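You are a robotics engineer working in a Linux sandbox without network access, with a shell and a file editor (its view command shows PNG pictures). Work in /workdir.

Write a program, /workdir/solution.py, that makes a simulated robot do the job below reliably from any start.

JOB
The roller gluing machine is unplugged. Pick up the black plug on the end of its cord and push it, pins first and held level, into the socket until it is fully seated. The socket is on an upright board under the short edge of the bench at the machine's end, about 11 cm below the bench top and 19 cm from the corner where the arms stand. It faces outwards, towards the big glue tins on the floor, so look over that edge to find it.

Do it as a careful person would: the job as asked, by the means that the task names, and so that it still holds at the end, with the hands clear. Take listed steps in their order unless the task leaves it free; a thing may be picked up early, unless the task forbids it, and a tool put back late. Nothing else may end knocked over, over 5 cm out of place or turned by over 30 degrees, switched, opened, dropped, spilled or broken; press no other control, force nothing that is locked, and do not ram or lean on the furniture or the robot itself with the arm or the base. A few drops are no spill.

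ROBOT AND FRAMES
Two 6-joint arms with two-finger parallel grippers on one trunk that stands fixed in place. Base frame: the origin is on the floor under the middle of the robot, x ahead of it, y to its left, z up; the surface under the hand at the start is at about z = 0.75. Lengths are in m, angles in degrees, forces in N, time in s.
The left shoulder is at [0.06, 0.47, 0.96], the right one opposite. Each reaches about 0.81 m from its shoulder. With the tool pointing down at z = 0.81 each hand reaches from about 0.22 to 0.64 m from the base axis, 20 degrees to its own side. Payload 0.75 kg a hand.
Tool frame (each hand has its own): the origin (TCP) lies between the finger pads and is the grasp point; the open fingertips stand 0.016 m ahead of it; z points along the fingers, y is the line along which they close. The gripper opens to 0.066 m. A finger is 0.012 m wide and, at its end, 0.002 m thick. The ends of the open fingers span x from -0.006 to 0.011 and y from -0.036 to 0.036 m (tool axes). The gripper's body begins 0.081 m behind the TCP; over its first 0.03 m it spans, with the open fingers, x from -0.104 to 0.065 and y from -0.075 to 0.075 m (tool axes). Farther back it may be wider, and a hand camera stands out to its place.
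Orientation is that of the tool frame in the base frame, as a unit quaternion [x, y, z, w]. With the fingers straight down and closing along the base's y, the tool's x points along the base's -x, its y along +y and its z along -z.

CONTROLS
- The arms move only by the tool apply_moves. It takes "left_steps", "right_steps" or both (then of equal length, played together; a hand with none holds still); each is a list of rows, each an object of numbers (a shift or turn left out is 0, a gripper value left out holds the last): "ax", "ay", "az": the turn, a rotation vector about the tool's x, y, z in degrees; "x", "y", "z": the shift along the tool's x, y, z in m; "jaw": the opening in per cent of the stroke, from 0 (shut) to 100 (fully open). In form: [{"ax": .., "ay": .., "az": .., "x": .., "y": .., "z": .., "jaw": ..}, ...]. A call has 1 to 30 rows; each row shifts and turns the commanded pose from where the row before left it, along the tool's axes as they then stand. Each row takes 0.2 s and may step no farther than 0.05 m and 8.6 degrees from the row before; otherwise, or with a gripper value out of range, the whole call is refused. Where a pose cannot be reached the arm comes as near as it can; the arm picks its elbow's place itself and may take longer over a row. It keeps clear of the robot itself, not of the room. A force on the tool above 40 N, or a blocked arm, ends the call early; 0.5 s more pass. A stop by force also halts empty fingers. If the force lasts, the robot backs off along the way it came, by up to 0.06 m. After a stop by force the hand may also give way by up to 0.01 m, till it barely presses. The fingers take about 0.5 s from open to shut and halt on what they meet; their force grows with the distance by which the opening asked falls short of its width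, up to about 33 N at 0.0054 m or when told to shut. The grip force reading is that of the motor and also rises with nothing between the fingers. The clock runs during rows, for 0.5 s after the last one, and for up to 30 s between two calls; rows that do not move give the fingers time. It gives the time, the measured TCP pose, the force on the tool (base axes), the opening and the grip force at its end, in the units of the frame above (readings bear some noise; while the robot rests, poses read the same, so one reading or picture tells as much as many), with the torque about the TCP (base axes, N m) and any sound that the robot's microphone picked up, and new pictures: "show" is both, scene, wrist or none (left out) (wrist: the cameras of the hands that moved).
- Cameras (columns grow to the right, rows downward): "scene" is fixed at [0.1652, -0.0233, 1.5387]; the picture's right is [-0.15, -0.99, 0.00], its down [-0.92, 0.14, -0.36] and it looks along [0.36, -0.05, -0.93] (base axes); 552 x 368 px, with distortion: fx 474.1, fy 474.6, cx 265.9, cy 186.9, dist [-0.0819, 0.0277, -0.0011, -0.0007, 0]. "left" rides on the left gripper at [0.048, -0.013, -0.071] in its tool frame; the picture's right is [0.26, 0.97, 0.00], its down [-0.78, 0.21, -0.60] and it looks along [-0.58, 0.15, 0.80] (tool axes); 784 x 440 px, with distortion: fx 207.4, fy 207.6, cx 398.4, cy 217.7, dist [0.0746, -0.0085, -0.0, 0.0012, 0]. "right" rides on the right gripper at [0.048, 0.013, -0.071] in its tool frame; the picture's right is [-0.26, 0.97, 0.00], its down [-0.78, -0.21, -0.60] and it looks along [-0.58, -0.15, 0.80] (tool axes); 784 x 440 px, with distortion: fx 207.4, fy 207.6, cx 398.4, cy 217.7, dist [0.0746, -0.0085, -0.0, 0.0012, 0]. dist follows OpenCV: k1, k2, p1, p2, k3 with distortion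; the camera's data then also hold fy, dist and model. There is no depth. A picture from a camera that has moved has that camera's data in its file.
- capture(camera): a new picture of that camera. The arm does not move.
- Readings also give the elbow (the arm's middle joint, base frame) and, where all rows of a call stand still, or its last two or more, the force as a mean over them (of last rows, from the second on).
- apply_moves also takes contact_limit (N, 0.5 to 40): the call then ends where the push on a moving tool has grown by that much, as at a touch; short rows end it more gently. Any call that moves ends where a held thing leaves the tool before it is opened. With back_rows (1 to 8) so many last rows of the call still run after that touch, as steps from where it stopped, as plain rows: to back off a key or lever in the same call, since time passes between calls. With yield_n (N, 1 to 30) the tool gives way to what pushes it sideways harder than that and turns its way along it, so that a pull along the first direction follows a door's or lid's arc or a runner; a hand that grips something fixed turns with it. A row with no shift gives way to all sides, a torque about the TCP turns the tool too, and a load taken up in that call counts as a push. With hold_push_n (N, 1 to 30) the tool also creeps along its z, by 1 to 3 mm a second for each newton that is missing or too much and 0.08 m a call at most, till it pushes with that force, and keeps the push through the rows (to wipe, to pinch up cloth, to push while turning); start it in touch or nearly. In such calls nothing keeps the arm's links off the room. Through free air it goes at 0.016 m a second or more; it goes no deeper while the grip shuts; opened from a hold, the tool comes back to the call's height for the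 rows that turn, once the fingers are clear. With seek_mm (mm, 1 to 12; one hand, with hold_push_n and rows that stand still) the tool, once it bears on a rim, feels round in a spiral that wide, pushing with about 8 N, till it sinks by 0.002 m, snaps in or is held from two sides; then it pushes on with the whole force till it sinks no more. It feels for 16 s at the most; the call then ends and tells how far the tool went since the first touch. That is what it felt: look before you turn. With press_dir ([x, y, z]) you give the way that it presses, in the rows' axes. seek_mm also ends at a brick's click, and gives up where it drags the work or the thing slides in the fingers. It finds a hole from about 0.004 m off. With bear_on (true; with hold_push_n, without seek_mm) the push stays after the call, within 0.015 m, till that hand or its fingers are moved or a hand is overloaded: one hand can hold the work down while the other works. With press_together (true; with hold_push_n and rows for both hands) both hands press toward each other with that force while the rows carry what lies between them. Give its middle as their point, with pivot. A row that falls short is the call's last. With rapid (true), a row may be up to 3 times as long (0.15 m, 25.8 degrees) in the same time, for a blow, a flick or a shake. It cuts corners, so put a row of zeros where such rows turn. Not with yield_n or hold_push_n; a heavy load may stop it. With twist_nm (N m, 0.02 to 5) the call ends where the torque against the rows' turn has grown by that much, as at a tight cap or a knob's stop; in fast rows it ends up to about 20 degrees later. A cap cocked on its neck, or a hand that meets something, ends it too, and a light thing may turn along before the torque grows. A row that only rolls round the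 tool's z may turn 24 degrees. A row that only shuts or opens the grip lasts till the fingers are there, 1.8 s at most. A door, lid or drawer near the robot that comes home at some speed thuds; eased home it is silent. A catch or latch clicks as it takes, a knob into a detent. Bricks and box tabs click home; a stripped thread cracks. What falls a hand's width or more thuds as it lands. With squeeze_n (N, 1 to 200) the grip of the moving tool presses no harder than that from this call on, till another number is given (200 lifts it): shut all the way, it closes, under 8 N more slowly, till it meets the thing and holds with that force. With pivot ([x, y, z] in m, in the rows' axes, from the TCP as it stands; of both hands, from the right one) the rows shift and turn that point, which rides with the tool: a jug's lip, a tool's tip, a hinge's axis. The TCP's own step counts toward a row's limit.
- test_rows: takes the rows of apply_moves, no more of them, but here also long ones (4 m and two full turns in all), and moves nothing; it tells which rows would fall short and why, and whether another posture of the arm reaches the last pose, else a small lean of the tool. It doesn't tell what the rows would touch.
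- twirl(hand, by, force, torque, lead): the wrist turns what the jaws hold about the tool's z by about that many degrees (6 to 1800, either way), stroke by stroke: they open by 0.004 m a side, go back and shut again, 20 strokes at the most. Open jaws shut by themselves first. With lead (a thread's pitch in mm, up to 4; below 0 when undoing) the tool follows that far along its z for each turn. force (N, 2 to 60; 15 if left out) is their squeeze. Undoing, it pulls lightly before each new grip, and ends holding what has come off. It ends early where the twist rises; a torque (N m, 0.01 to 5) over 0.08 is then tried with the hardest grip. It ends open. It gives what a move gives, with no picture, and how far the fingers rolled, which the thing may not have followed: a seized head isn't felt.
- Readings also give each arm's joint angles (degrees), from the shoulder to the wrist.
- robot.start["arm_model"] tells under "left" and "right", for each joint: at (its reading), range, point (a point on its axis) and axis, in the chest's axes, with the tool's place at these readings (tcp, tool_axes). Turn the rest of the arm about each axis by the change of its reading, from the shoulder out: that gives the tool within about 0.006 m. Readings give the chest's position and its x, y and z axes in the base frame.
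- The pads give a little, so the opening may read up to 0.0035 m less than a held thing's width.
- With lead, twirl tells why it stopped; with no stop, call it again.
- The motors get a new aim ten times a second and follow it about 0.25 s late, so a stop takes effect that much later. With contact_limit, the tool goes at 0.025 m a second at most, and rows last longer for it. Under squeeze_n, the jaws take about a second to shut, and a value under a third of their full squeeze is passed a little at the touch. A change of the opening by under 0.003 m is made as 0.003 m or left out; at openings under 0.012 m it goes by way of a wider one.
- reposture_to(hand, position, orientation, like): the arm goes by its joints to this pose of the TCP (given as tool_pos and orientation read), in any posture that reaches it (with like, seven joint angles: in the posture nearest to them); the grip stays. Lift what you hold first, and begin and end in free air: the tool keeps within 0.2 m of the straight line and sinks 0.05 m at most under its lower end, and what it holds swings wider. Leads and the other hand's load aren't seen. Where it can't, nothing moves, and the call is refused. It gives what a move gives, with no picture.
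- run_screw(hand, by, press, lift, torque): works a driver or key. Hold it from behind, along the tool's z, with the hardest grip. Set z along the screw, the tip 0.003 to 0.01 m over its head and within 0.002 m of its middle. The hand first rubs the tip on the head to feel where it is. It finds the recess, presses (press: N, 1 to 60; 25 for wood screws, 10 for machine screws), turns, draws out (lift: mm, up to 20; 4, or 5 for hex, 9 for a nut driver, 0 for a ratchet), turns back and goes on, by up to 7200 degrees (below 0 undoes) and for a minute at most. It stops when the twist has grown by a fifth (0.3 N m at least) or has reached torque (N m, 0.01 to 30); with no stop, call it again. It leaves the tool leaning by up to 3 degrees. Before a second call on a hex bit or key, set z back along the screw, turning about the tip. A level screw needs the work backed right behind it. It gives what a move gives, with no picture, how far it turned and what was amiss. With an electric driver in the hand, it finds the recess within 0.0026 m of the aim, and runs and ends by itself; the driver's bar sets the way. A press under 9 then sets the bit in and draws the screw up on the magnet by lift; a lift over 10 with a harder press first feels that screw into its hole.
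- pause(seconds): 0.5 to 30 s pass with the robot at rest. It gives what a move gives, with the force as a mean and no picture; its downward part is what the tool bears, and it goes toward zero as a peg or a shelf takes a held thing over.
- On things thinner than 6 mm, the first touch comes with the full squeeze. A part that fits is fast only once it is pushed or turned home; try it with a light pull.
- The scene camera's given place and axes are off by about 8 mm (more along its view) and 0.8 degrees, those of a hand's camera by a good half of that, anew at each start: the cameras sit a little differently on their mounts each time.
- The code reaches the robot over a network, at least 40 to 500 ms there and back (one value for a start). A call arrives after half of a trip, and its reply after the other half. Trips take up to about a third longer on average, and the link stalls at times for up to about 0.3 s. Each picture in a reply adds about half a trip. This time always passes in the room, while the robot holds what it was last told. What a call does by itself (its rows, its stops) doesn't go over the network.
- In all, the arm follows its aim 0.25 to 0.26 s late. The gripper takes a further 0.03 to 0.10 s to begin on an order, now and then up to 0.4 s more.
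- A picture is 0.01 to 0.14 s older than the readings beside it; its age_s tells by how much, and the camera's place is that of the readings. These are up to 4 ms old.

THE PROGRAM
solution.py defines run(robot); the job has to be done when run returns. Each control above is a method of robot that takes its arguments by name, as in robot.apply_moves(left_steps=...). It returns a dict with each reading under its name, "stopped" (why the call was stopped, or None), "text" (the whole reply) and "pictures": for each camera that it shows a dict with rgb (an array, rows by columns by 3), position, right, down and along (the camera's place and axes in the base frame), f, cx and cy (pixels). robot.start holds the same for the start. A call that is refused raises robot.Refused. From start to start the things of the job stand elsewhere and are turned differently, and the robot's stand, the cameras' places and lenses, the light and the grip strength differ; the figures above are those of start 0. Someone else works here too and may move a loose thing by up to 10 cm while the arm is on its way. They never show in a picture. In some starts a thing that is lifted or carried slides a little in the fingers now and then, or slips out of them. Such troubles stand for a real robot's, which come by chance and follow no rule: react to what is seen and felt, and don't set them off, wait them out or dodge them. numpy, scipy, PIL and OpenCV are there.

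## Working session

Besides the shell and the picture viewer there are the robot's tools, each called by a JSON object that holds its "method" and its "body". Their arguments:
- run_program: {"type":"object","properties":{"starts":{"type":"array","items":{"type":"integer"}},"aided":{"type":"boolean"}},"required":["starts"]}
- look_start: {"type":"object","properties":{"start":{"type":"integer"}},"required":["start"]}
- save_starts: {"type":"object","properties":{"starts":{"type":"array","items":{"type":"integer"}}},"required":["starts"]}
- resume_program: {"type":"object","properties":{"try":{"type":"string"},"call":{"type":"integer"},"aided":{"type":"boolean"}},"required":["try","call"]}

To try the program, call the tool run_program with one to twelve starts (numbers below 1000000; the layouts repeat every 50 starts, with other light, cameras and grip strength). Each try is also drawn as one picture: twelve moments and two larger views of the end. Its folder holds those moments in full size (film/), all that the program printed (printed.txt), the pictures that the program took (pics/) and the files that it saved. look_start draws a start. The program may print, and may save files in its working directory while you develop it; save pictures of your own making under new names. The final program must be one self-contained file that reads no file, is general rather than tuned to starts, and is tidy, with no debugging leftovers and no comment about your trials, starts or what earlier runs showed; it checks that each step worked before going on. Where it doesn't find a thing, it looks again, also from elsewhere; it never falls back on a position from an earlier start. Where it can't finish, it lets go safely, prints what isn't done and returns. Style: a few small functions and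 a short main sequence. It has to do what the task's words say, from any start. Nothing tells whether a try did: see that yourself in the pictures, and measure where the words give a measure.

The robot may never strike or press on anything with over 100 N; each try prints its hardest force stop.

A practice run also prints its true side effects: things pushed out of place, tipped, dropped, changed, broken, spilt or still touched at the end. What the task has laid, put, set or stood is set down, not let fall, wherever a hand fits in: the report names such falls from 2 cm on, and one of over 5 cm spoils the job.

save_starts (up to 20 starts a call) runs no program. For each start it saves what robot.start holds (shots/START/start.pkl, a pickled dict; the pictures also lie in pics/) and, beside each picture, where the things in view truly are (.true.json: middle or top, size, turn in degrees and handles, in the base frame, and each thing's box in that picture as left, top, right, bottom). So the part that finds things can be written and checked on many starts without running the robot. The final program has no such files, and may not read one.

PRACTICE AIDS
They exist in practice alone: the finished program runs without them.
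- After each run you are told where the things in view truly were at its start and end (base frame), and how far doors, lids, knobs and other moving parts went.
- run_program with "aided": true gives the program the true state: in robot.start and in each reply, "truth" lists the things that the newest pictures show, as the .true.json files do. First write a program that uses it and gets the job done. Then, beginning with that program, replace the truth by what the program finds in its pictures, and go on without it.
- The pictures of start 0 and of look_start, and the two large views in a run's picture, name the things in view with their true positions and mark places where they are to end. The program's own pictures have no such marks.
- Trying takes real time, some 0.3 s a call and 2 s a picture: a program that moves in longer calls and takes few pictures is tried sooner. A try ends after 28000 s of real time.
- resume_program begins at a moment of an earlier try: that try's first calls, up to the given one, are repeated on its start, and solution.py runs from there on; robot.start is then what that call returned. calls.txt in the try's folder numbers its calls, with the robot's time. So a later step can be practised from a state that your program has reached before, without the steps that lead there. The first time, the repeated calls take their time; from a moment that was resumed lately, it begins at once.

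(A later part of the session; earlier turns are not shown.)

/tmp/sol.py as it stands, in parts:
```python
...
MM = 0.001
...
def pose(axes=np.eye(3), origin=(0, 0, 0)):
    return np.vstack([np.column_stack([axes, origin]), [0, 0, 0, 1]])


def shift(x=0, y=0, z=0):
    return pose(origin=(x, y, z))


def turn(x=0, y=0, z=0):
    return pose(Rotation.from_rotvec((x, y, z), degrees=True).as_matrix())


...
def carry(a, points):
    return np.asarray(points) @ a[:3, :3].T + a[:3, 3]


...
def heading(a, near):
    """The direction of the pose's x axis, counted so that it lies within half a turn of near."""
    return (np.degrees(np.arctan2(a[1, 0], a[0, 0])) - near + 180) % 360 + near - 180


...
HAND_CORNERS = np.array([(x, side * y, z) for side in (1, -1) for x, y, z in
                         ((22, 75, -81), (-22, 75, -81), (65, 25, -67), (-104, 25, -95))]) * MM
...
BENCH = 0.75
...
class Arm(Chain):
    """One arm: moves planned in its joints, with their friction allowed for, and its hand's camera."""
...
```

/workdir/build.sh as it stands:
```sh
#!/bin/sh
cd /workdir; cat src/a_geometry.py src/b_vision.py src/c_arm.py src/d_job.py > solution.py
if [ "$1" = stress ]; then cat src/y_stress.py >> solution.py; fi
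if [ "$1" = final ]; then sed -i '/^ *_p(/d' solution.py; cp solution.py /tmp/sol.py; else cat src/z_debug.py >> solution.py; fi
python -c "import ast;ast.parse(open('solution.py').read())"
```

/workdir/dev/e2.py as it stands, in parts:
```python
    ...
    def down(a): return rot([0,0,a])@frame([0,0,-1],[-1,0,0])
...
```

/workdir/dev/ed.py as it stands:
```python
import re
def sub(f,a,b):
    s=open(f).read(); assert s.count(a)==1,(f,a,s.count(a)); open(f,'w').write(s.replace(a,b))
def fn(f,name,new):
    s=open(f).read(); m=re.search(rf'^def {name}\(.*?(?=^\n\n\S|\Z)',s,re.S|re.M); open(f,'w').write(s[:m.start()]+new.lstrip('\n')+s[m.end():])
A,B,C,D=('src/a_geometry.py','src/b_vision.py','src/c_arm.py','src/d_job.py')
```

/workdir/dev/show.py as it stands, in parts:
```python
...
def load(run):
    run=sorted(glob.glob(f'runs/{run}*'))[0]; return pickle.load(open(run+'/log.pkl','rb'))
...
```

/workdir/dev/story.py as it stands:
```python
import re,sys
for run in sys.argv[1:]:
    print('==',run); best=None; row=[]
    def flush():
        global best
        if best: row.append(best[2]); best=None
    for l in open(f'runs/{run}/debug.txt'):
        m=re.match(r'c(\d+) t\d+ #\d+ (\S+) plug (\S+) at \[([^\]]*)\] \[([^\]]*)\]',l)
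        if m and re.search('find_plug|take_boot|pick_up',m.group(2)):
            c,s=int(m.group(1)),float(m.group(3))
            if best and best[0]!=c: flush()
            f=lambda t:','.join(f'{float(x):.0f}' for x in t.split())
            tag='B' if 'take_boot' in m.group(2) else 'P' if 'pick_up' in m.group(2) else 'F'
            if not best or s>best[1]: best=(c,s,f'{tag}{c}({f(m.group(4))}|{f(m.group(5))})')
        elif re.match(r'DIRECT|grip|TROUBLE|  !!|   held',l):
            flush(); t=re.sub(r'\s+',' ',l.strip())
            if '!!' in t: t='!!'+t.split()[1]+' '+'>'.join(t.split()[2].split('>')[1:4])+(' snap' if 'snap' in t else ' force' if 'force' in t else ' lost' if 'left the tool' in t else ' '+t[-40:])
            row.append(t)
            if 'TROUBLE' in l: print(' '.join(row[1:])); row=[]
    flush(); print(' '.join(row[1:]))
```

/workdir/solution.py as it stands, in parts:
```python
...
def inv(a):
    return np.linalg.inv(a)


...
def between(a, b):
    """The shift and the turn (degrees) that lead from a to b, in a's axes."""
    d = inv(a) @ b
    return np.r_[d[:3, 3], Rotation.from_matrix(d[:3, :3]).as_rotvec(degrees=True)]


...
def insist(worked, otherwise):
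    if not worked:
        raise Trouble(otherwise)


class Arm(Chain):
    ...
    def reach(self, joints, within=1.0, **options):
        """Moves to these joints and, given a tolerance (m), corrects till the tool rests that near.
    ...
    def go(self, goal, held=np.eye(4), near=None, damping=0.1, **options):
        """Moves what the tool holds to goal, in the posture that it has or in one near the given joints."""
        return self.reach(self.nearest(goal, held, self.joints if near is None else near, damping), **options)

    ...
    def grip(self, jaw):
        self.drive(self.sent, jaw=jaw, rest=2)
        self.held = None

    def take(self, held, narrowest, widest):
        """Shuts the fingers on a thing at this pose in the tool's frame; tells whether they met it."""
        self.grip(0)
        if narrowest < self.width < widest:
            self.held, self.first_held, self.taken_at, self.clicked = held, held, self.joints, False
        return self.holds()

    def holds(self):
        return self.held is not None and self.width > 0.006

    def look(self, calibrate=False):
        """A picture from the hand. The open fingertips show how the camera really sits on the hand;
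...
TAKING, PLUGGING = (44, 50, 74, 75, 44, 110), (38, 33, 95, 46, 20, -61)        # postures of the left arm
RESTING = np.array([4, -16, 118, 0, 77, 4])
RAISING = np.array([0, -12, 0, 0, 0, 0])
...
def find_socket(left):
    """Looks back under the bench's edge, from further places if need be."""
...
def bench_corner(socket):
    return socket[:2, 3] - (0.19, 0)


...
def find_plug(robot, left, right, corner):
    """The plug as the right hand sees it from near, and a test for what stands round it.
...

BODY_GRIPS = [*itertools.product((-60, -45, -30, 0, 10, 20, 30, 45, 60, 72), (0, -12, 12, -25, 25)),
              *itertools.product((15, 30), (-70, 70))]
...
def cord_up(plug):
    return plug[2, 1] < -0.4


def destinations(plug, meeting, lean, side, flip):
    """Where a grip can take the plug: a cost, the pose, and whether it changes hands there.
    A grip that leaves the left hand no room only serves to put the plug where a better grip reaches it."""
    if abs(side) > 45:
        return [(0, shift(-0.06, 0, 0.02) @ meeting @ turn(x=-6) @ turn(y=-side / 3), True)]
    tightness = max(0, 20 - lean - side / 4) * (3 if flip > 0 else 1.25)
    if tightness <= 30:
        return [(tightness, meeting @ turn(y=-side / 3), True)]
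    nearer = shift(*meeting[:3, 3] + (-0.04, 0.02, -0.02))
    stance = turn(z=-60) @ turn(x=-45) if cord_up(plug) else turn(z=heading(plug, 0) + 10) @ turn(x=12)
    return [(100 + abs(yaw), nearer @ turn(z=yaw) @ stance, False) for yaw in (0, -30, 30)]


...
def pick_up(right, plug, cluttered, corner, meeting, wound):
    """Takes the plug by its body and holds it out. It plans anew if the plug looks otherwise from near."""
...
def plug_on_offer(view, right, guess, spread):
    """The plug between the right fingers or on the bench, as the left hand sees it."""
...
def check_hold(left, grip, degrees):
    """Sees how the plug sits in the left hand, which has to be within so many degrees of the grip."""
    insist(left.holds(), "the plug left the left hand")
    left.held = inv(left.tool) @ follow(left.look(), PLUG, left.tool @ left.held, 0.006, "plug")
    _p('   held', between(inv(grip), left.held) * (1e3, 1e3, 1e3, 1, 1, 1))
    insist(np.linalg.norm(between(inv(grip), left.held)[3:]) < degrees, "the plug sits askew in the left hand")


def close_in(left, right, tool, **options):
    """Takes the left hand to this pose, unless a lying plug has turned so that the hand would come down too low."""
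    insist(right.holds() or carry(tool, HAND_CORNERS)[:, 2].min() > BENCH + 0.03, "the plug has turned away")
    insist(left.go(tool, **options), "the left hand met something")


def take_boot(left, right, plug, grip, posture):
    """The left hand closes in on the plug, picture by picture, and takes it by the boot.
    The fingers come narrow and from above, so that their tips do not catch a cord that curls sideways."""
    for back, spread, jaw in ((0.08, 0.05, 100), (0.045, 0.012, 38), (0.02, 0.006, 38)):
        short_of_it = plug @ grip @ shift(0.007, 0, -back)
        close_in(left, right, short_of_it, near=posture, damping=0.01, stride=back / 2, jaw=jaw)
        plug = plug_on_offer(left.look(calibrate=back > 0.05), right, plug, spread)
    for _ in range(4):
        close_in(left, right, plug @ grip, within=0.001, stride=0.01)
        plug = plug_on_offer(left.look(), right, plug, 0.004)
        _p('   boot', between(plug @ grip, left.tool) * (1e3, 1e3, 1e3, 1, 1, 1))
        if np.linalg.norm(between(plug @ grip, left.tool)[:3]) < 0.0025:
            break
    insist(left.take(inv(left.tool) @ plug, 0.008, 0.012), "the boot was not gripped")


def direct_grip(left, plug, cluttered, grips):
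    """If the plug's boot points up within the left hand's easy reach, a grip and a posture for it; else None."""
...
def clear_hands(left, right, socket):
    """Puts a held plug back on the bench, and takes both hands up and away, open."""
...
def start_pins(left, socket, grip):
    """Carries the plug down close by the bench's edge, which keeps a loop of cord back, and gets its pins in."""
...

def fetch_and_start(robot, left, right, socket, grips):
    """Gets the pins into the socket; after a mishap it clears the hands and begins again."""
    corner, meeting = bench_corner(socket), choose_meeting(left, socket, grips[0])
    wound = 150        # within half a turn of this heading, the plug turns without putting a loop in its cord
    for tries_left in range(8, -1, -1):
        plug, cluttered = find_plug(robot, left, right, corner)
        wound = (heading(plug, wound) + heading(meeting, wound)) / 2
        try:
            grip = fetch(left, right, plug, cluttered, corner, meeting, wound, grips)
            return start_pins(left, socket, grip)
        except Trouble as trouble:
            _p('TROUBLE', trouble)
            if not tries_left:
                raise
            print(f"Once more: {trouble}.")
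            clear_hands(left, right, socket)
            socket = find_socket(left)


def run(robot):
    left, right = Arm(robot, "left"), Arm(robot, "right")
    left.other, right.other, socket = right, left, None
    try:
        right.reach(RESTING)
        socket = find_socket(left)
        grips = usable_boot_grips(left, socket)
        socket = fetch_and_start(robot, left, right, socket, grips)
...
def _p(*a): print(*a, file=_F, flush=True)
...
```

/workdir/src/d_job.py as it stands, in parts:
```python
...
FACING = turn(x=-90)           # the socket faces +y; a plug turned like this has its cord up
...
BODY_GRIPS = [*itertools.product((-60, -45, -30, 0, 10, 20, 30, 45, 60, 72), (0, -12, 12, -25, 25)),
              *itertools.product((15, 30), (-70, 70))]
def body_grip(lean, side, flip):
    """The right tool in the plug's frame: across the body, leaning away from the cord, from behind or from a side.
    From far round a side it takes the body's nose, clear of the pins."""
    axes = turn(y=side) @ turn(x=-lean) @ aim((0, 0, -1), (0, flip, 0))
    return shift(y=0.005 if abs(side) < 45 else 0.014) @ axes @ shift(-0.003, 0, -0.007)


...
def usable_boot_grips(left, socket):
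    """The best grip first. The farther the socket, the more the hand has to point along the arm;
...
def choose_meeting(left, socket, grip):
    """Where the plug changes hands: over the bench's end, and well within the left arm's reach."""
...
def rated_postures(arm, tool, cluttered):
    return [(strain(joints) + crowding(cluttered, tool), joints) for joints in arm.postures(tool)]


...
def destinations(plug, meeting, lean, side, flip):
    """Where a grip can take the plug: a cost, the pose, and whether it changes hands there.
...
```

View /tmp/a.png

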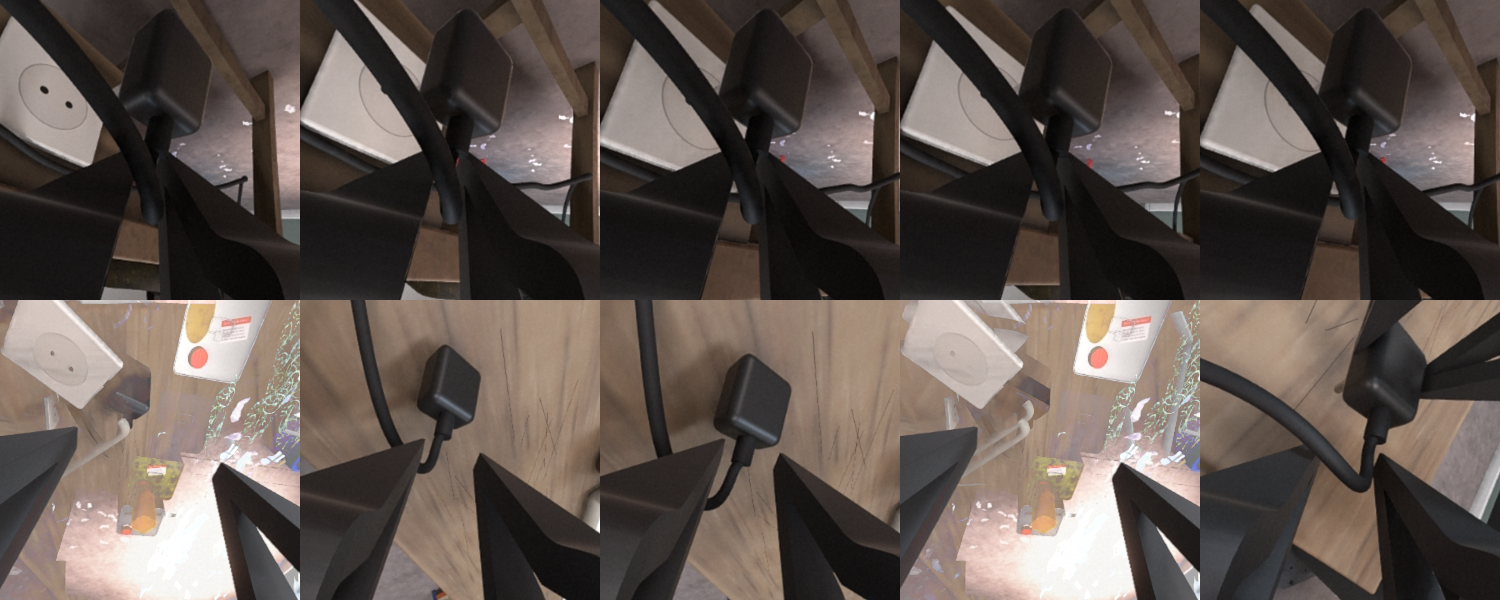

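```bash
cd /workdir && ls shots | tr '\n' ' ' | cut -c1-300; cat > /tmp/plan.py <<'EOF'
import pickle,numpy as np
exec(open('solution_final_095.py.bak').read())
np.set_printoptions(precision=0,suppress=True,linewidth=200)
S=pickle.load(open('shots/809/start.pkl','rb'))
class R: start=S
left,right=Arm(R,'left'),Arm(R,'right')
socket=shift(0.485,0.005,0.642)@FACING
grips=usable_boot_grips(left,socket); meeting=choose_meeting(left,socket,grips[0]); print(meeting[:3,3]*1000)
free=lambda p:np.zeros(len(p))
def P(x,y,z,*e): return pose(Rotation.from_euler('ZXY',e,degrees=True).as_matrix(),np.array((x,y,z))*MM)
for pl in [(417,-50,776,-56,-45,-20),(439,-29,778,-63,-29,-36),(461,-11,778,-54,-24,-41),(407,-59,775,-55,-48,0),(443,-60,774,-55,-48,0),(478,-29,776,-22,-46,4)]:
    plug=P(*pl); out=[]
    for (lean,side),flip in itertools.product(BODY_GRIPS+[(-15,s) for s in (0,-12,12,-25,25)],(1,-1)):
        g=body_grip(lean,side,flip); slant=9*abs(side)**0.5+0.2*abs(lean-25)
        T=rated_postures(right,plug@g,free)
        dests=[(c,goal,'hand') for c,goal,h in destinations(plug,meeting,lean,side,flip) if h]
        nearer=shift(*meeting[:3,3]+(-0.04,0.02,-0.02))
        dests+=[(100+abs(y),nearer@turn(z=y+heading(plug,0)+10)@turn(x=12),f'down{y}') for y in (0,-30,30)]
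        for c,goal,name in dests:
            for (a,ta),(b,gi) in itertools.product(T,rated_postures(right,goal@g,free)):
                low=shift(z=0.781-goal[2,3])@goal@g
                out.append((c+slant+a+b,name,lean,side,flip,round(a),round(b),ta,round((carry(plug@g,HAND_CORNERS)[:,2].min()-BENCH)*1000),round((carry(low,HAND_CORNERS)[:,2].min()-BENCH)*1000)))
    out.sort(key=lambda o:o[0]); print(pl)
    for o in [o for o in out if o[1]!='hand'][:2]+[o for o in out if o[1]=='hand'][:1]: print('   ',round(o[0]),*o[1:])
EOF
python /tmp/plan.py
```

```text
0 1 10 11 12 13 14 15 16 17 18 19 2 20 21 22 23 24 25 26 27 28 29 3 30 31 32 33 34 35 36 37 38 39 4 5 6 620 7 8 809 9 
[425. -95. 820.]
(417, -50, 776, -56, -45, -20)
    197 down0 -45 12 -1 0 52 [52. 55. 55. -6. 71. 14.] 94 15
    224 down0 -45 0 -1 55 55 [ 55.  57.  52. -14.  74.  11.] 89 20
(439, -29, 778, -63, -29, -36)
    188 down0 -30 25 -1 15 18 [52. 68. 30. -9. 85. 21.] 94 32
    198 down0 -30 25 1 6 37 [  53.   65.   36.   -9.   82. -158.] 95 23
(461, -11, 778, -54, -24, -41)
    238 down0 -30 25 1 45 37 [  54.   70.   26.  -15.   82. -167.] 90 23
    258 down0 -45 25 -1 0 99 [ 55.  55.  59. -23.  51.  21.] 66 9
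(407, -59, 775, -55, -48, 0)
    174 down0 -30 12 -1 17 15 [45. 68. 32. 13. 95. 17.] 80 40
    178 down0 -45 0 -1 0 64 [49. 54. 59.  1. 71. 14.] 98 20
(443, -60, 774, -55, -48, 0)
    178 down0 -45 0 -1 0 64 [47. 60. 46.  1. 77. 11.] 97 20
    185 down-30 -45 0 -1 0 41 [47. 60. 46.  1. 77. 11.] 97 20
(478, -29, 776, -22, -46, 4)
    324 down0 -45 -25 -1 67 99 [ 51.  66.  35. -14.  75. -28.] 88 9
    354 down-30 -45 -25 -1 67 99 [ 51.  66.  35. -14.  75. -28.] 88 9
```

```bash
cd /workdir && python dev/story.py 091_start1103 091_start1108 070_start608 070_start603 081_start803 | cut -c1-250; cat > /tmp/e.py <<'EOF'
exec(open('dev/ed.py').read())
sub(D,'(-60, -45, -30, 0, 10,','(-60, -45, -37, -30, 0, 10,')
sub(D,'''    A grip that leaves the left hand no room only serves to put the plug where a better grip reaches it."""''',
'''    A grip that leaves the left hand no room only serves to put the plug where a better grip reaches it.
    If its cord points up, it is first brought near like that, and from there laid with its cord down."""''')
sub(D,'''    stance = turn(z=-60) @ turn(x=-45) if cord_up(plug) else turn(z=heading(plug, 0) + 10) @ turn(x=12)
''','''    stays_up = cord_up(plug) and np.linalg.norm((plug - nearer)[:2, 3]) > 0.045
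    stance = turn(z=-60) @ turn(x=-45) if stays_up else turn(z=heading(plug, 0) + 10) @ turn(x=12)
''')
fn(D,'close_in','''def close_in(left, right, plug, grip, spread, **options):
    """Takes the left hand to this pose at the plug and sees it anew. A plug on the bench must not give way."""
    insist(left.go(plug @ grip, **options), "the left hand met something")
    seen = plug_on_offer(left.look(), right, plug, spread)
    insist(right.holds() or np.linalg.norm(between(plug, seen)[3:]) < 15, "the plug turned away from the fingers")
    return seen
''')
fn(D,'take_boot','''def take_boot(left, right, plug, grip, posture):
    """The left hand closes in on the plug, picture by picture, and takes it by the boot.
    The fingers come narrow and from above, so that their tips do not catch a cord that curls sideways."""
    above, options = grip @ shift(x=0.007), dict(near=posture, damping=0.01)
    insist(left.go(plug @ above @ shift(z=-0.08), jaw=100, **options), "the left hand met something")
    plug = plug_on_offer(left.look(calibrate=True), right, plug, 0.05)
    for back, spread in ((0.045, 0.012), (0.02, 0.006)):
        plug = close_in(left, right, plug, above @ shift(z=-back), spread, stride=back / 2, jaw=38, **options)
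    for _ in range(4):
        plug = close_in(left, right, plug, grip, 0.004, within=0.001, stride=0.01)
        _p('   boot', between(plug @ grip, left.tool) * (1e3, 1e3, 1e3, 1, 1, 1))
        if np.linalg.norm(between(plug @ grip, left.tool)[:3]) < 0.0025:
            break
    insist(left.take(inv(left.tool) @ plug, 0.008, 0.012), "the boot was not gripped")
''')
fn(D,'fetch','''def take_from_bench(left, right, plug, grip, posture):
    for arm, joints in ((right, RESTING), (left, left.joints + RAISING), (left, posture + RAISING)):
        insist(arm.reach(joints), "a hand met something")
    take_boot(left, right, plug, grip, posture)
    check_hold(left, grip, 15)


def hand_over(left, right, grip):
    take_boot(left, right, right.tool @ right.held, grip, TAKING)
    right.grip(100)
    right.go(right.tool @ shift(z=-0.06))
    right.reach(RESTING)
    check_hold(left, grip, 15)
''')
fn(D,'fetch_and_start','''def fetch_and_start(robot, left, right, socket, grips):
    """Gets the pins into the socket; after a mishap it clears the hands and begins again.
    A curl of the cord can spoil a grip straight from the bench, so after one the right hand has the next turns."""
    corner, meeting, right_turns = bench_corner(socket), choose_meeting(left, socket, grips[0]), 0
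    wound = 150        # within half a turn of this heading, the plug turns without putting a loop in its cord
    for tries_left in range(13, -1, -1):
        plug, cluttered = find_plug(robot, left, right, corner)
        wound = (heading(plug, wound) + heading(meeting, wound)) / 2
        direct = right_turns <= 0 and direct_grip(left, plug, cluttered, grips)
        right_turns = 4 if direct else right_turns - 1
        _p('DIRECT', direct and direct[1])
        try:
            if direct:
                take_from_bench(left, right, plug, *direct)
                return start_pins(left, socket, direct[0])
            pick_up(right, plug, cluttered, corner, meeting, wound)
            hand_over(left, right, grips[0])
            return start_pins(left, socket, grips[0])
        except Trouble as trouble:
            _p('TROUBLE', trouble)
            if not tries_left:
                raise
            print(f"Once more: {trouble}.")
            clear_hands(left, right, socket)
            socket = find_socket(left)
''')
EOF
python /tmp/e.py && ./build.sh final && awk 'length>120' solution.py; ./build.sh
```

```text
== 091_start1103
F6(447,-61,769|-54,-49,-2) DIRECT [ 57.3 57.4 49.6 -5.9 48.8 -56.3] B12(449,-54,772|-54,-46,2) B14(449,-54,773|-53,-46,3) B16(449,-54,773|-53,-46,3) B18(449,-54,774|-53,-46,3) held [-2.1 0.2 0.3 1. -3. 1.8] held [-2.3 0.3 0.5 2.3 -1.8 2.8] !!59 push>
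== 091_start1108
F6(403,-40,767|-45,-47,-3) DIRECT [ 62.5 51.5 61.8 -17.3 47.9 -41.6] B12(408,-34,773|-59,-43,-0) B14(406,-34,772|-57,-42,3) B16(406,-36,773|-56,-42,4) B22(407,-39,774|-56,-42,4) B26(408,-41,774|-56,-41,5) B30(408,-46,774|-57,-42,5) B36(411,-48,774|-5
== 070_start608
F6(403,-39,765|-42,-47,-1) DIRECT [ 62.4 49.5 66.5 -18. 42.6 -41.5] B12(409,-35,771|-58,-42,1) B14(408,-36,772|-57,-42,3) B16(407,-36,772|-57,-42,4) B22(407,-37,773|-57,-42,4) B28(407,-40,772|-57,-42,4) B33(408,-44,773|-56,-41,5) B36(409,-44,774|-56,
== 070_start603
DIRECT None grip lean -45 side -12 flip -1 [47.7 56.6 55.6 -2.2 63.5 -9.5] [53.9 45.2 70. -8.6 67.9 18.8] False P9(450,-61,774|-55,-46,-4) P11(451,-60,775|-55,-47,-3) TROUBLE the plug had to be put within better reach
F33(393,-67,748|102,54,5) F35(382,-77,765|102,44,6) DIRECT [ 63.5 50.7 64.5 -8.2 40.6 -72.8] B41(384,-70,772|-73,-46,2) B43(384,-70,772|-73,-46,2) B45(384,-70,773|-71,-45,4) B51(384,-73,774|-73,-45,3) B57(385,-76,774|-74,-45,4) B60(384,-78,774|-73,-4
== 081_start803
F6(447,-62,769|123,49,4) DIRECT [ 58. 57.3 50.3 -9.1 47.9 -54.2] B12(448,-54,772|-55,-47,0) B14(448,-54,772|-54,-47,2) B16(449,-54,773|-54,-47,2) B18(449,-55,773|-52,-46,4) held [-3.3 -0.5 1.6 1.6 -2.4 2.9] !!21 start_pins>reach>lead_to lost TROUBLE 
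F36(457,-82,767|124,46,-3) DIRECT None grip lean -60 side -0 flip 1 [ 44.7 45.5 77.6 -1.4 43.2 -165.7] [ 53.3 34.8 91.4 -9.1 40.3 -150.5] False P39(459,-84,771|-66,-50,-3) P41(459,-83,772|-66,-48,-3) TROUBLE the plug had to be put within better reach
F67(405,-64,768|123,46,-3) DIRECT [ 62.4 58.8 46.3 -11.3 59. -60.7] B73(404,-59,773|-67,-48,-1) B75(404,-59,772|-65,-47,2) B77(404,-60,773|-64,-46,3) B79(406,-60,774|-63,-46,4) held [-2.4 1.2 0.5 2. -3.9 3.3] held [-3.9 1.6 2.9 5.6 -2.7 5.8] !!120 pu
```

```bash
cd /workdir && sed -i 's/between(plug, seen)\[3:\]) < 15, "the plug turned/between(plug, seen)[3:]) < 12, "the plug turned/' src/d_job.py && ./build.sh && grep -n "turned away" solution.py
```

```text
735:    insist(right.holds() or np.linalg.norm(between(plug, seen)[3:]) < 12, "the plug turned away from the fingers")
```

{"method": "run_program", "body": {"starts": [48,98,148,198,248]}}

```text
start 48: the program ran to its end; ended at 332 s after 196 calls; force stops 1, the hardest at 40 N; side effects: none; picture: runs/096_start48/film.png
truly, at the start (base frame, m): roller gluing machine plug middle [0.418, -0.053, 0.769], turned -43.0 degrees; socket middle [0.48, -0.002, 0.64], turned -180.0 degrees; wooden mallet middle [0.744, -0.316, 0.804], turned 151.0 degrees; tangle of rubber bands middle [0.665, -0.12, 0.769], turned 105.0 degrees; tangle of rubber bands middle [0.687, -0.204, 0.769], turned 105.0 degrees; white work tray middle [0.615, -0.385, 0.765], turned 90.0 degrees; tangle of rubber bands middle [0.709, -0.285, 0.769], turned 105.0 degrees; rubber band tin middle [0.716, -0.195, 0.769], turned 105.0 degrees; tangle of rubber bands middle [0.723, -0.105, 0.769], turned 105.0 degrees; roller gluing machine cord middle [0.572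, 0.001, 0.659]; tangle of rubber bands middle [0.745, -0.187, 0.769], turned 105.0 degrees
truly, at the end (base frame, m): roller gluing machine plug middle [0.48, 0.013, 0.64], turned -2.0 degrees; socket middle [0.48, -0.002, 0.64], turned -180.0 degrees; roller gluing machine cord middle [0.601, 0.018, 0.693]; tangle of rubber bands middle [0.665, -0.12, 0.769], turned 105.0 degrees; tangle of rubber bands middle [0.723, -0.105, 0.769], turned 105.0 degrees; white work tray middle [0.615, -0.385, 0.765], turned 90.0 degrees; batch card middle [0.602, -0.57, 0.759], turned 99.0 degrees; glued block of batch cards middle [0.598, -0.575, 0.755], turned 92.0 degrees; wooden mallet middle [0.744, -0.316, 0.804], turned 151.0 degrees; rubber band tin middle [0.716, -0.195, 0.769], turned 105.0 degrees
Once more: the plug turned away from the fingers.
Once more: the plug had to be put within better reach.
Once more: the plug had to be put within better reach.
The plug is seated in the socket.

start 98: the program ran to its end; ended at 313 s after 174 calls; force stops 1, the hardest at 40 N; side effects: none; picture: runs/096_start98/film.png
truly, at the start (base frame, m): roller gluing machine plug middle [0.418, -0.053, 0.769], turned -43.0 degrees; socket middle [0.48, -0.002, 0.64], turned -180.0 degrees; wooden mallet middle [0.745, -0.316, 0.804], turned 151.0 degrees; tangle of rubber bands middle [0.665, -0.12, 0.769], turned 105.0 degrees; white work tray middle [0.615, -0.385, 0.765], turned 90.0 degrees; tangle of rubber bands middle [0.687, -0.203, 0.769], turned 105.0 degrees; roller gluing machine cord middle [0.572, 0.001, 0.659]; tangle of rubber bands middle [0.709, -0.284, 0.769], turned 105.0 degrees; rubber band tin middle [0.716, -0.194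, 0.769], turned 105.0 degrees
truly, at the end (base frame, m): roller gluing machine plug middle [0.48, 0.012, 0.64], turned -1.0 degrees; socket middle [0.48, -0.002, 0.64], turned -180.0 degrees; roller gluing machine cord middle [0.598, 0.017, 0.694]; tangle of rubber bands middle [0.665, -0.12, 0.769], turned 105.0 degrees; tangle of rubber bands middle [0.723, -0.105, 0.769], turned 105.0 degrees; white work tray middle [0.615, -0.385, 0.765], turned 90.0 degrees; batch card middle [0.602, -0.57, 0.759], turned 99.0 degrees; glued block of batch cards middle [0.598, -0.575, 0.755], turned 92.0 degrees; tangle of rubber bands middle [0.687, -0.203, 0.769], turned 105.0 degrees; wooden mallet middle [0.745, -0.316, 0.804], turned 151.0 degrees; rubber band tin middle [0.716, -0.194, 0.769], turned 105.0 degrees; rubber stamp middle [0.595, -0.7, 0.79], turned 90.0 degrees; tangle of rubber bands middle [0.745, -0.187, 0.769], turned 105.0 degrees
Once more: the plug turned away from the fingers.
Once more: the plug had to be put within better reach.
The plug is seated in the socket.

start 148: the program ran to its end; ended at 464 s after 277 calls; force stops 1, the hardest at 40 N; side effects: none; picture: runs/096_start148/film.png
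truly, at the start (base frame, m): roller gluing machine plug middle [0.418, -0.053, 0.769], turned -43.0 degrees; socket middle [0.48, -0.002, 0.64], turned -180.0 degrees; wooden mallet middle [0.744, -0.316, 0.804], turned 151.0 degrees; tangle of rubber bands middle [0.665, -0.12, 0.769], turned 105.0 degrees; tangle of rubber bands middle [0.687, -0.204, 0.769], turned 105.0 degrees; white work tray middle [0.615, -0.385, 0.765], turned 90.0 degrees; rubber band tin middle [0.716, -0.195, 0.769], turned 105.0 degrees; tangle of rubber bands middle [0.723, -0.105, 0.769], turned 105.0 degrees; roller gluing machine cord middle [0.572, 0.001, 0.659]; tangle of rubber bands middle [0.745, -0.187, 0.769], turned 105.0 degrees; tangle of rubber bands middle [0.767, -0.269, 0.769], turned 105.0 degrees
truly, at the end (base frame, m): roller gluing machine plug middle [0.48, 0.012, 0.64], turned -1.0 degrees; socket middle [0.48, -0.002, 0.64], turned -180.0 degrees; roller gluing machine cord middle [0.602, 0.019, 0.688]; tangle of rubber bands middle [0.665, -0.12, 0.769], turned 105.0 degrees; tangle of rubber bands middle [0.723, -0.105, 0.769], turned 105.0 degrees; white work tray middle [0.615, -0.385, 0.765], turned 90.0 degrees; batch card middle [0.602, -0.57, 0.759], turned 99.0 degrees; glued block of batch cards middle [0.598, -0.575, 0.755], turned 92.0 degrees; tangle of rubber bands middle [0.687, -0.204, 0.769], turned 105.0 degrees; rubber band tin middle [0.716, -0.195, 0.769], turned 105.0 degrees; wooden mallet middle [0.744, -0.316, 0.804], turned 151.0 degrees; tangle of rubber bands middle [0.745, -0.187, 0.769], turned 105.0 degrees
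Once more: the plug turned away from the fingers.
Once more: the plug was not lifted.
Once more: the plug left the right hand.
Once more: the plug had to be put within better reach.
Once more: the plug had to be put within better reach.
The plug is seated in the socket.

start 198: the program ran to its end; ended at 735 s after 422 calls; force stops 6, the hardest at 40 N; side effects: none; picture: runs/096_start198/film.png
truly, at the start (base frame, m): roller gluing machine plug middle [0.418, -0.053, 0.769], turned -43.0 degrees; socket middle [0.48, -0.002, 0.64], turned -180.0 degrees; wooden mallet middle [0.744, -0.316, 0.804], turned 151.0 degrees; tangle of rubber bands middle [0.665, -0.12, 0.769], turned 105.0 degrees
truly, at the end (base frame, m): roller gluing machine plug middle [0.48, 0.013, 0.64], turned -1.0 degrees; socket middle [0.48, -0.002, 0.64], turned -180.0 degrees; roller gluing machine cord middle [0.616, 0.022, 0.61]; tangle of rubber bands middle [0.665, -0.12, 0.769], turned 105.0 degrees; tangle of rubber bands middle [0.723, -0.105, 0.769], turned 105.0 degrees; white work tray middle [0.615, -0.385, 0.765], turned 90.0 degrees; batch card middle [0.602, -0.57, 0.759], turned 99.0 degrees; glued block of batch cards middle [0.598, -0.575, 0.755], turned 92.0 degrees; tangle of rubber bands middle [0.687, -0.204, 0.769], turned 105.0 degrees; wooden mallet middle [0.744, -0.316, 0.804], turned 151.0 degrees; rubber band tin middle [0.716, -0.195, 0.769], turned 105.0 degrees; tangle of rubber bands middle [0.745, -0.187, 0.769], turned 105.0 degrees
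Once more: the plug turned away from the fingers.
Once more: the plug was not lifted.
Once more: the plug had to be put within better reach.
Once more: the plug had to be put within better reach.
The plug is seated in the socket.

start 248: the program ran to its end; ended at 404 s after 199 calls; force stops 1, the hardest at 40 N; side effects: none; picture: runs/096_start248/film.png
truly, at the start (base frame, m): roller gluing machine plug middle [0.418, -0.053, 0.769], turned -43.0 degrees; socket middle [0.48, -0.002, 0.64], turned -180.0 degrees; wooden mallet middle [0.745, -0.316, 0.804], turned 151.0 degrees; white work tray middle [0.615, -0.385, 0.765], turned 90.0 degrees; tangle of rubber bands middle [0.665, -0.12, 0.769], turned 105.0 degrees; tangle of rubber bands middle [0.687, -0.203, 0.769], turned 105.0 degrees; tangle of rubber bands middle [0.709, -0.284, 0.769], turned 105.0 degrees; rubber band tin middle [0.716, -0.194, 0.769], turned 105.0 degrees
truly, at the end (base frame, m): roller gluing machine plug middle [0.48, 0.013, 0.64], turned -1.0 degrees; socket middle [0.48, -0.002, 0.64], turned -180.0 degrees; roller gluing machine cord middle [0.6, 0.018, 0.693]; tangle of rubber bands middle [0.665, -0.12, 0.769], turned 105.0 degrees; tangle of rubber bands middle [0.723, -0.105, 0.769], turned 105.0 degrees; white work tray middle [0.615, -0.385, 0.765], turned 90.0 degrees; batch card middle [0.602, -0.57, 0.759], turned 99.0 degrees; glued block of batch cards middle [0.598, -0.575, 0.755], turned 92.0 degrees; tangle of rubber bands middle [0.687, -0.203, 0.769], turned 105.0 degrees; rubber band tin middle [0.716, -0.194, 0.769], turned 105.0 degrees; wooden mallet middle [0.745, -0.316, 0.804], turned 151.0 degrees; tangle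 of rubber bands middle [0.745, -0.187, 0.769], turned 105.0 degrees
Once more: the plug is not where it should be.
Once more: the plug had to be put within better reach.
Once more: the plug had to be put within better reach.
The plug is seated in the socket.
```

```bash
cd /workdir && cp -r src src_096; python dev/story.py 096_start198 096_start98 | cut -c1-620; for s in 48 148 248; do python dev/story.py 096_start$s | grep -o '!![0-9]* [^ ]* [a-z]*' | tr '\n' ';'; echo; done; for s in 48 98 148 198 248; do grep -h "   cord" runs/096_start$s/debug.txt | awk '{printf substr($2,1,1)}'; echo; done
```

```text
== 096_start198
F6(442,-30,743|-86,-38,-36) DIRECT [ 63.8 53.2 58.4 -26.8 50. -33.1] B12(409,-58,777|-51,-41,-16) B14(410,-54,774|-52,-42,-19) B16(434,-36,774|-46,-25,-46) TROUBLE the plug turned away from the fingers
F29(446,-25,782|-63,-25,-38) DIRECT False grip lean -45 side 12 flip 1 [ 58.2 54.2 61. -32.7 58.9 -148.6] [ 47.1 44.8 70.9 9. 61.5 -158.5] False P32(443,-22,777|-65,-26,-40) P34(443,-24,777|-64,-23,-42) !!37 pick_up>go>reach lost TROUBLE the plug was not lifted
F50(462,-25,777|-32,-49,4) F52(473,-31,774|150,42,-4) DIRECT False grip lean -60 side -0 flip -1 [ 44.6 53.1 61.5 8.9 48.8 -17.3] [52. 39.3 82.4 -7.9 44.7 26.9] False P55(468,-30,775|148,44,-3) P57(468,-31,774|-33,-48,2) TROUBLE the plug had to be put within better reach
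F83(395,-48,776|-43,-51,-5) DIRECT False grip lean -37 side -0 flip -1 [52.5 67.2 32.4 -2.7 94.6 2.2] [ 46.1 32.6 111. 136. 16. -147. ] False P86(396,-50,777|-70,-32,-29) !!87 pick_up>reach>lead_to force !!88 pick_up>reach>lead_to force grip lean -30 side 12 flip -1 [ 55.5 59.2 47.8 -11.9 82.3 29.2] [ 46.1 32.2 107.7 102.4 10.7 -96.7] False P92(396,-50,777|-68,-32,-26) P94(396,-50,778|-69,-33,-27) TROUBLE the plug had to be put within better reach
F120(399,-65,780|-52,37,-3) DIRECT False grip lean 10 side -0 flip -1 [48.9 36.1 94.4 6.5 26. 1.8] [ 41.4 43.3 69.2 10.1 63.4 112.2] True P123(395,-62,780|-52,34,3) P125(396,-63,779|-51,34,-2) B137(463,-80,829|-154,-1,2) B139(459,-79,827|-151,2,4) B141(458,-79,821|-152,0,4) B147(458,-79,819|-150,8,3) B153(460,-78,815|-150,7,0) B157(460,-78,815|-151,8,-1) held [ 8.2 3. -2.2 1.2 -3.8 3. ] held [-4.1 3.2 3.3 7.2 3. 6.4] !!318 push>bear_on>press force !!332 push>bear_on>press force !!346 push>bear_on>press force !!363 push>bear_on>press force !!417 push>bear_on>press snap
== 096_start98
F6(423,-41,778|-60,-40,-19) DIRECT [ 63.8 48.3 70.6 -35.7 37.2 -26. ] B12(409,-56,776|-53,-44,-18) B14(410,-54,775|-53,-43,-20) B16(417,-49,777|-46,-32,-30) TROUBLE the plug turned away from the fingers
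F29(428,-36,781|-60,-29,-33) DIRECT False grip lean -30 side 12 flip -1 [ 55.8 64.2 37.7 -17.9 83.5 17.7] [ 42.7 33.6 104.7 83.7 20.5 -89.1] False P32(424,-36,777|-60,-27,-35) P34(424,-38,777|-59,-27,-34) TROUBLE the plug had to be put within better reach
F60(397,-65,781|-58,43,12) DIRECT False grip lean 20 side -0 flip 1 [ 48.5 37.1 90.6 7.1 35.3 -174.3] [ 38.7 41.6 74. 21.6 58.1 -76.9] True P63(393,-67,778|-56,29,1) P65(393,-68,779|-56,30,1) B75(463,-78,828|-154,1,-0) B77(460,-76,825|-153,1,-0) B79(459,-77,823|-152,2,-1) B85(458,-77,820|-151,4,1) B91(458,-75,818|-151,3,1) B97(458,-75,818|-151,4,1) B103(457,-74,819|-151,3,1) held [ 5.3 0.7 -2.6 3.4 -6.1 2.1] held [-0.6 1.2 -1.6 5.3 -6.9 3.5] !!156 push>bear_on>press force !!169 push>bear_on>press snap
!!179 push>bear_on>press force;!!191 push>bear_on>press snap;
!!41 pick_up>go>reach lost;!!67 pick_up>go>reach lost;!!272 push>bear_on>press snap;
!!180 push>bear_on>press force;!!194 push>bear_on>press snap;
FFF
FFF
FFFFFF
FFFFFFFFFFFF
FFF
```

```bash
cd /workdir && ls && cat build.sh && wc -l src/*.py && diff -rq src src_096
```

```text
build.sh
debug.txt
dev
pics
runs
shots
solution.py
solution_final_060.py.bak
solution_final_071.py.bak
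solution_final_079.py.bak
solution_final_093.py.bak
solution_final_095.py.bak
src
src_024
src_025
src_030
src_031
src_034
src_036
src_039
src_042
src_043
src_044
src_047
src_050
src_052
src_054
src_055
src_058
src_060
src_062
src_063
src_064
src_068
src_069
src_071
src_077
src_078
src_081
src_089
src_090
src_095
src_096
start0
summ.py
#!/bin/sh
cd /workdir; cat src/a_geometry.py src/b_vision.py src/c_arm.py src/d_job.py > solution.py
if [ "$1" = stress ]; then cat src/y_stress.py >> solution.py; fi
if [ "$1" = final ]; then sed -i '/^ *_p(/d' solution.py; cp solution.py /tmp/sol.py; else cat src/z_debug.py >> solution.py; fi
python -c "import ast;ast.parse(open('solution.py').read())"
  111 src/a_geometry.py
  188 src/b_vision.py
  199 src/c_arm.py
  538 src/d_job.py
    9 src/x_setdown.py
   26 src/x_spots.py
   37 src/y_stress.py
   53 src/z_debug.py
 1161 total
```

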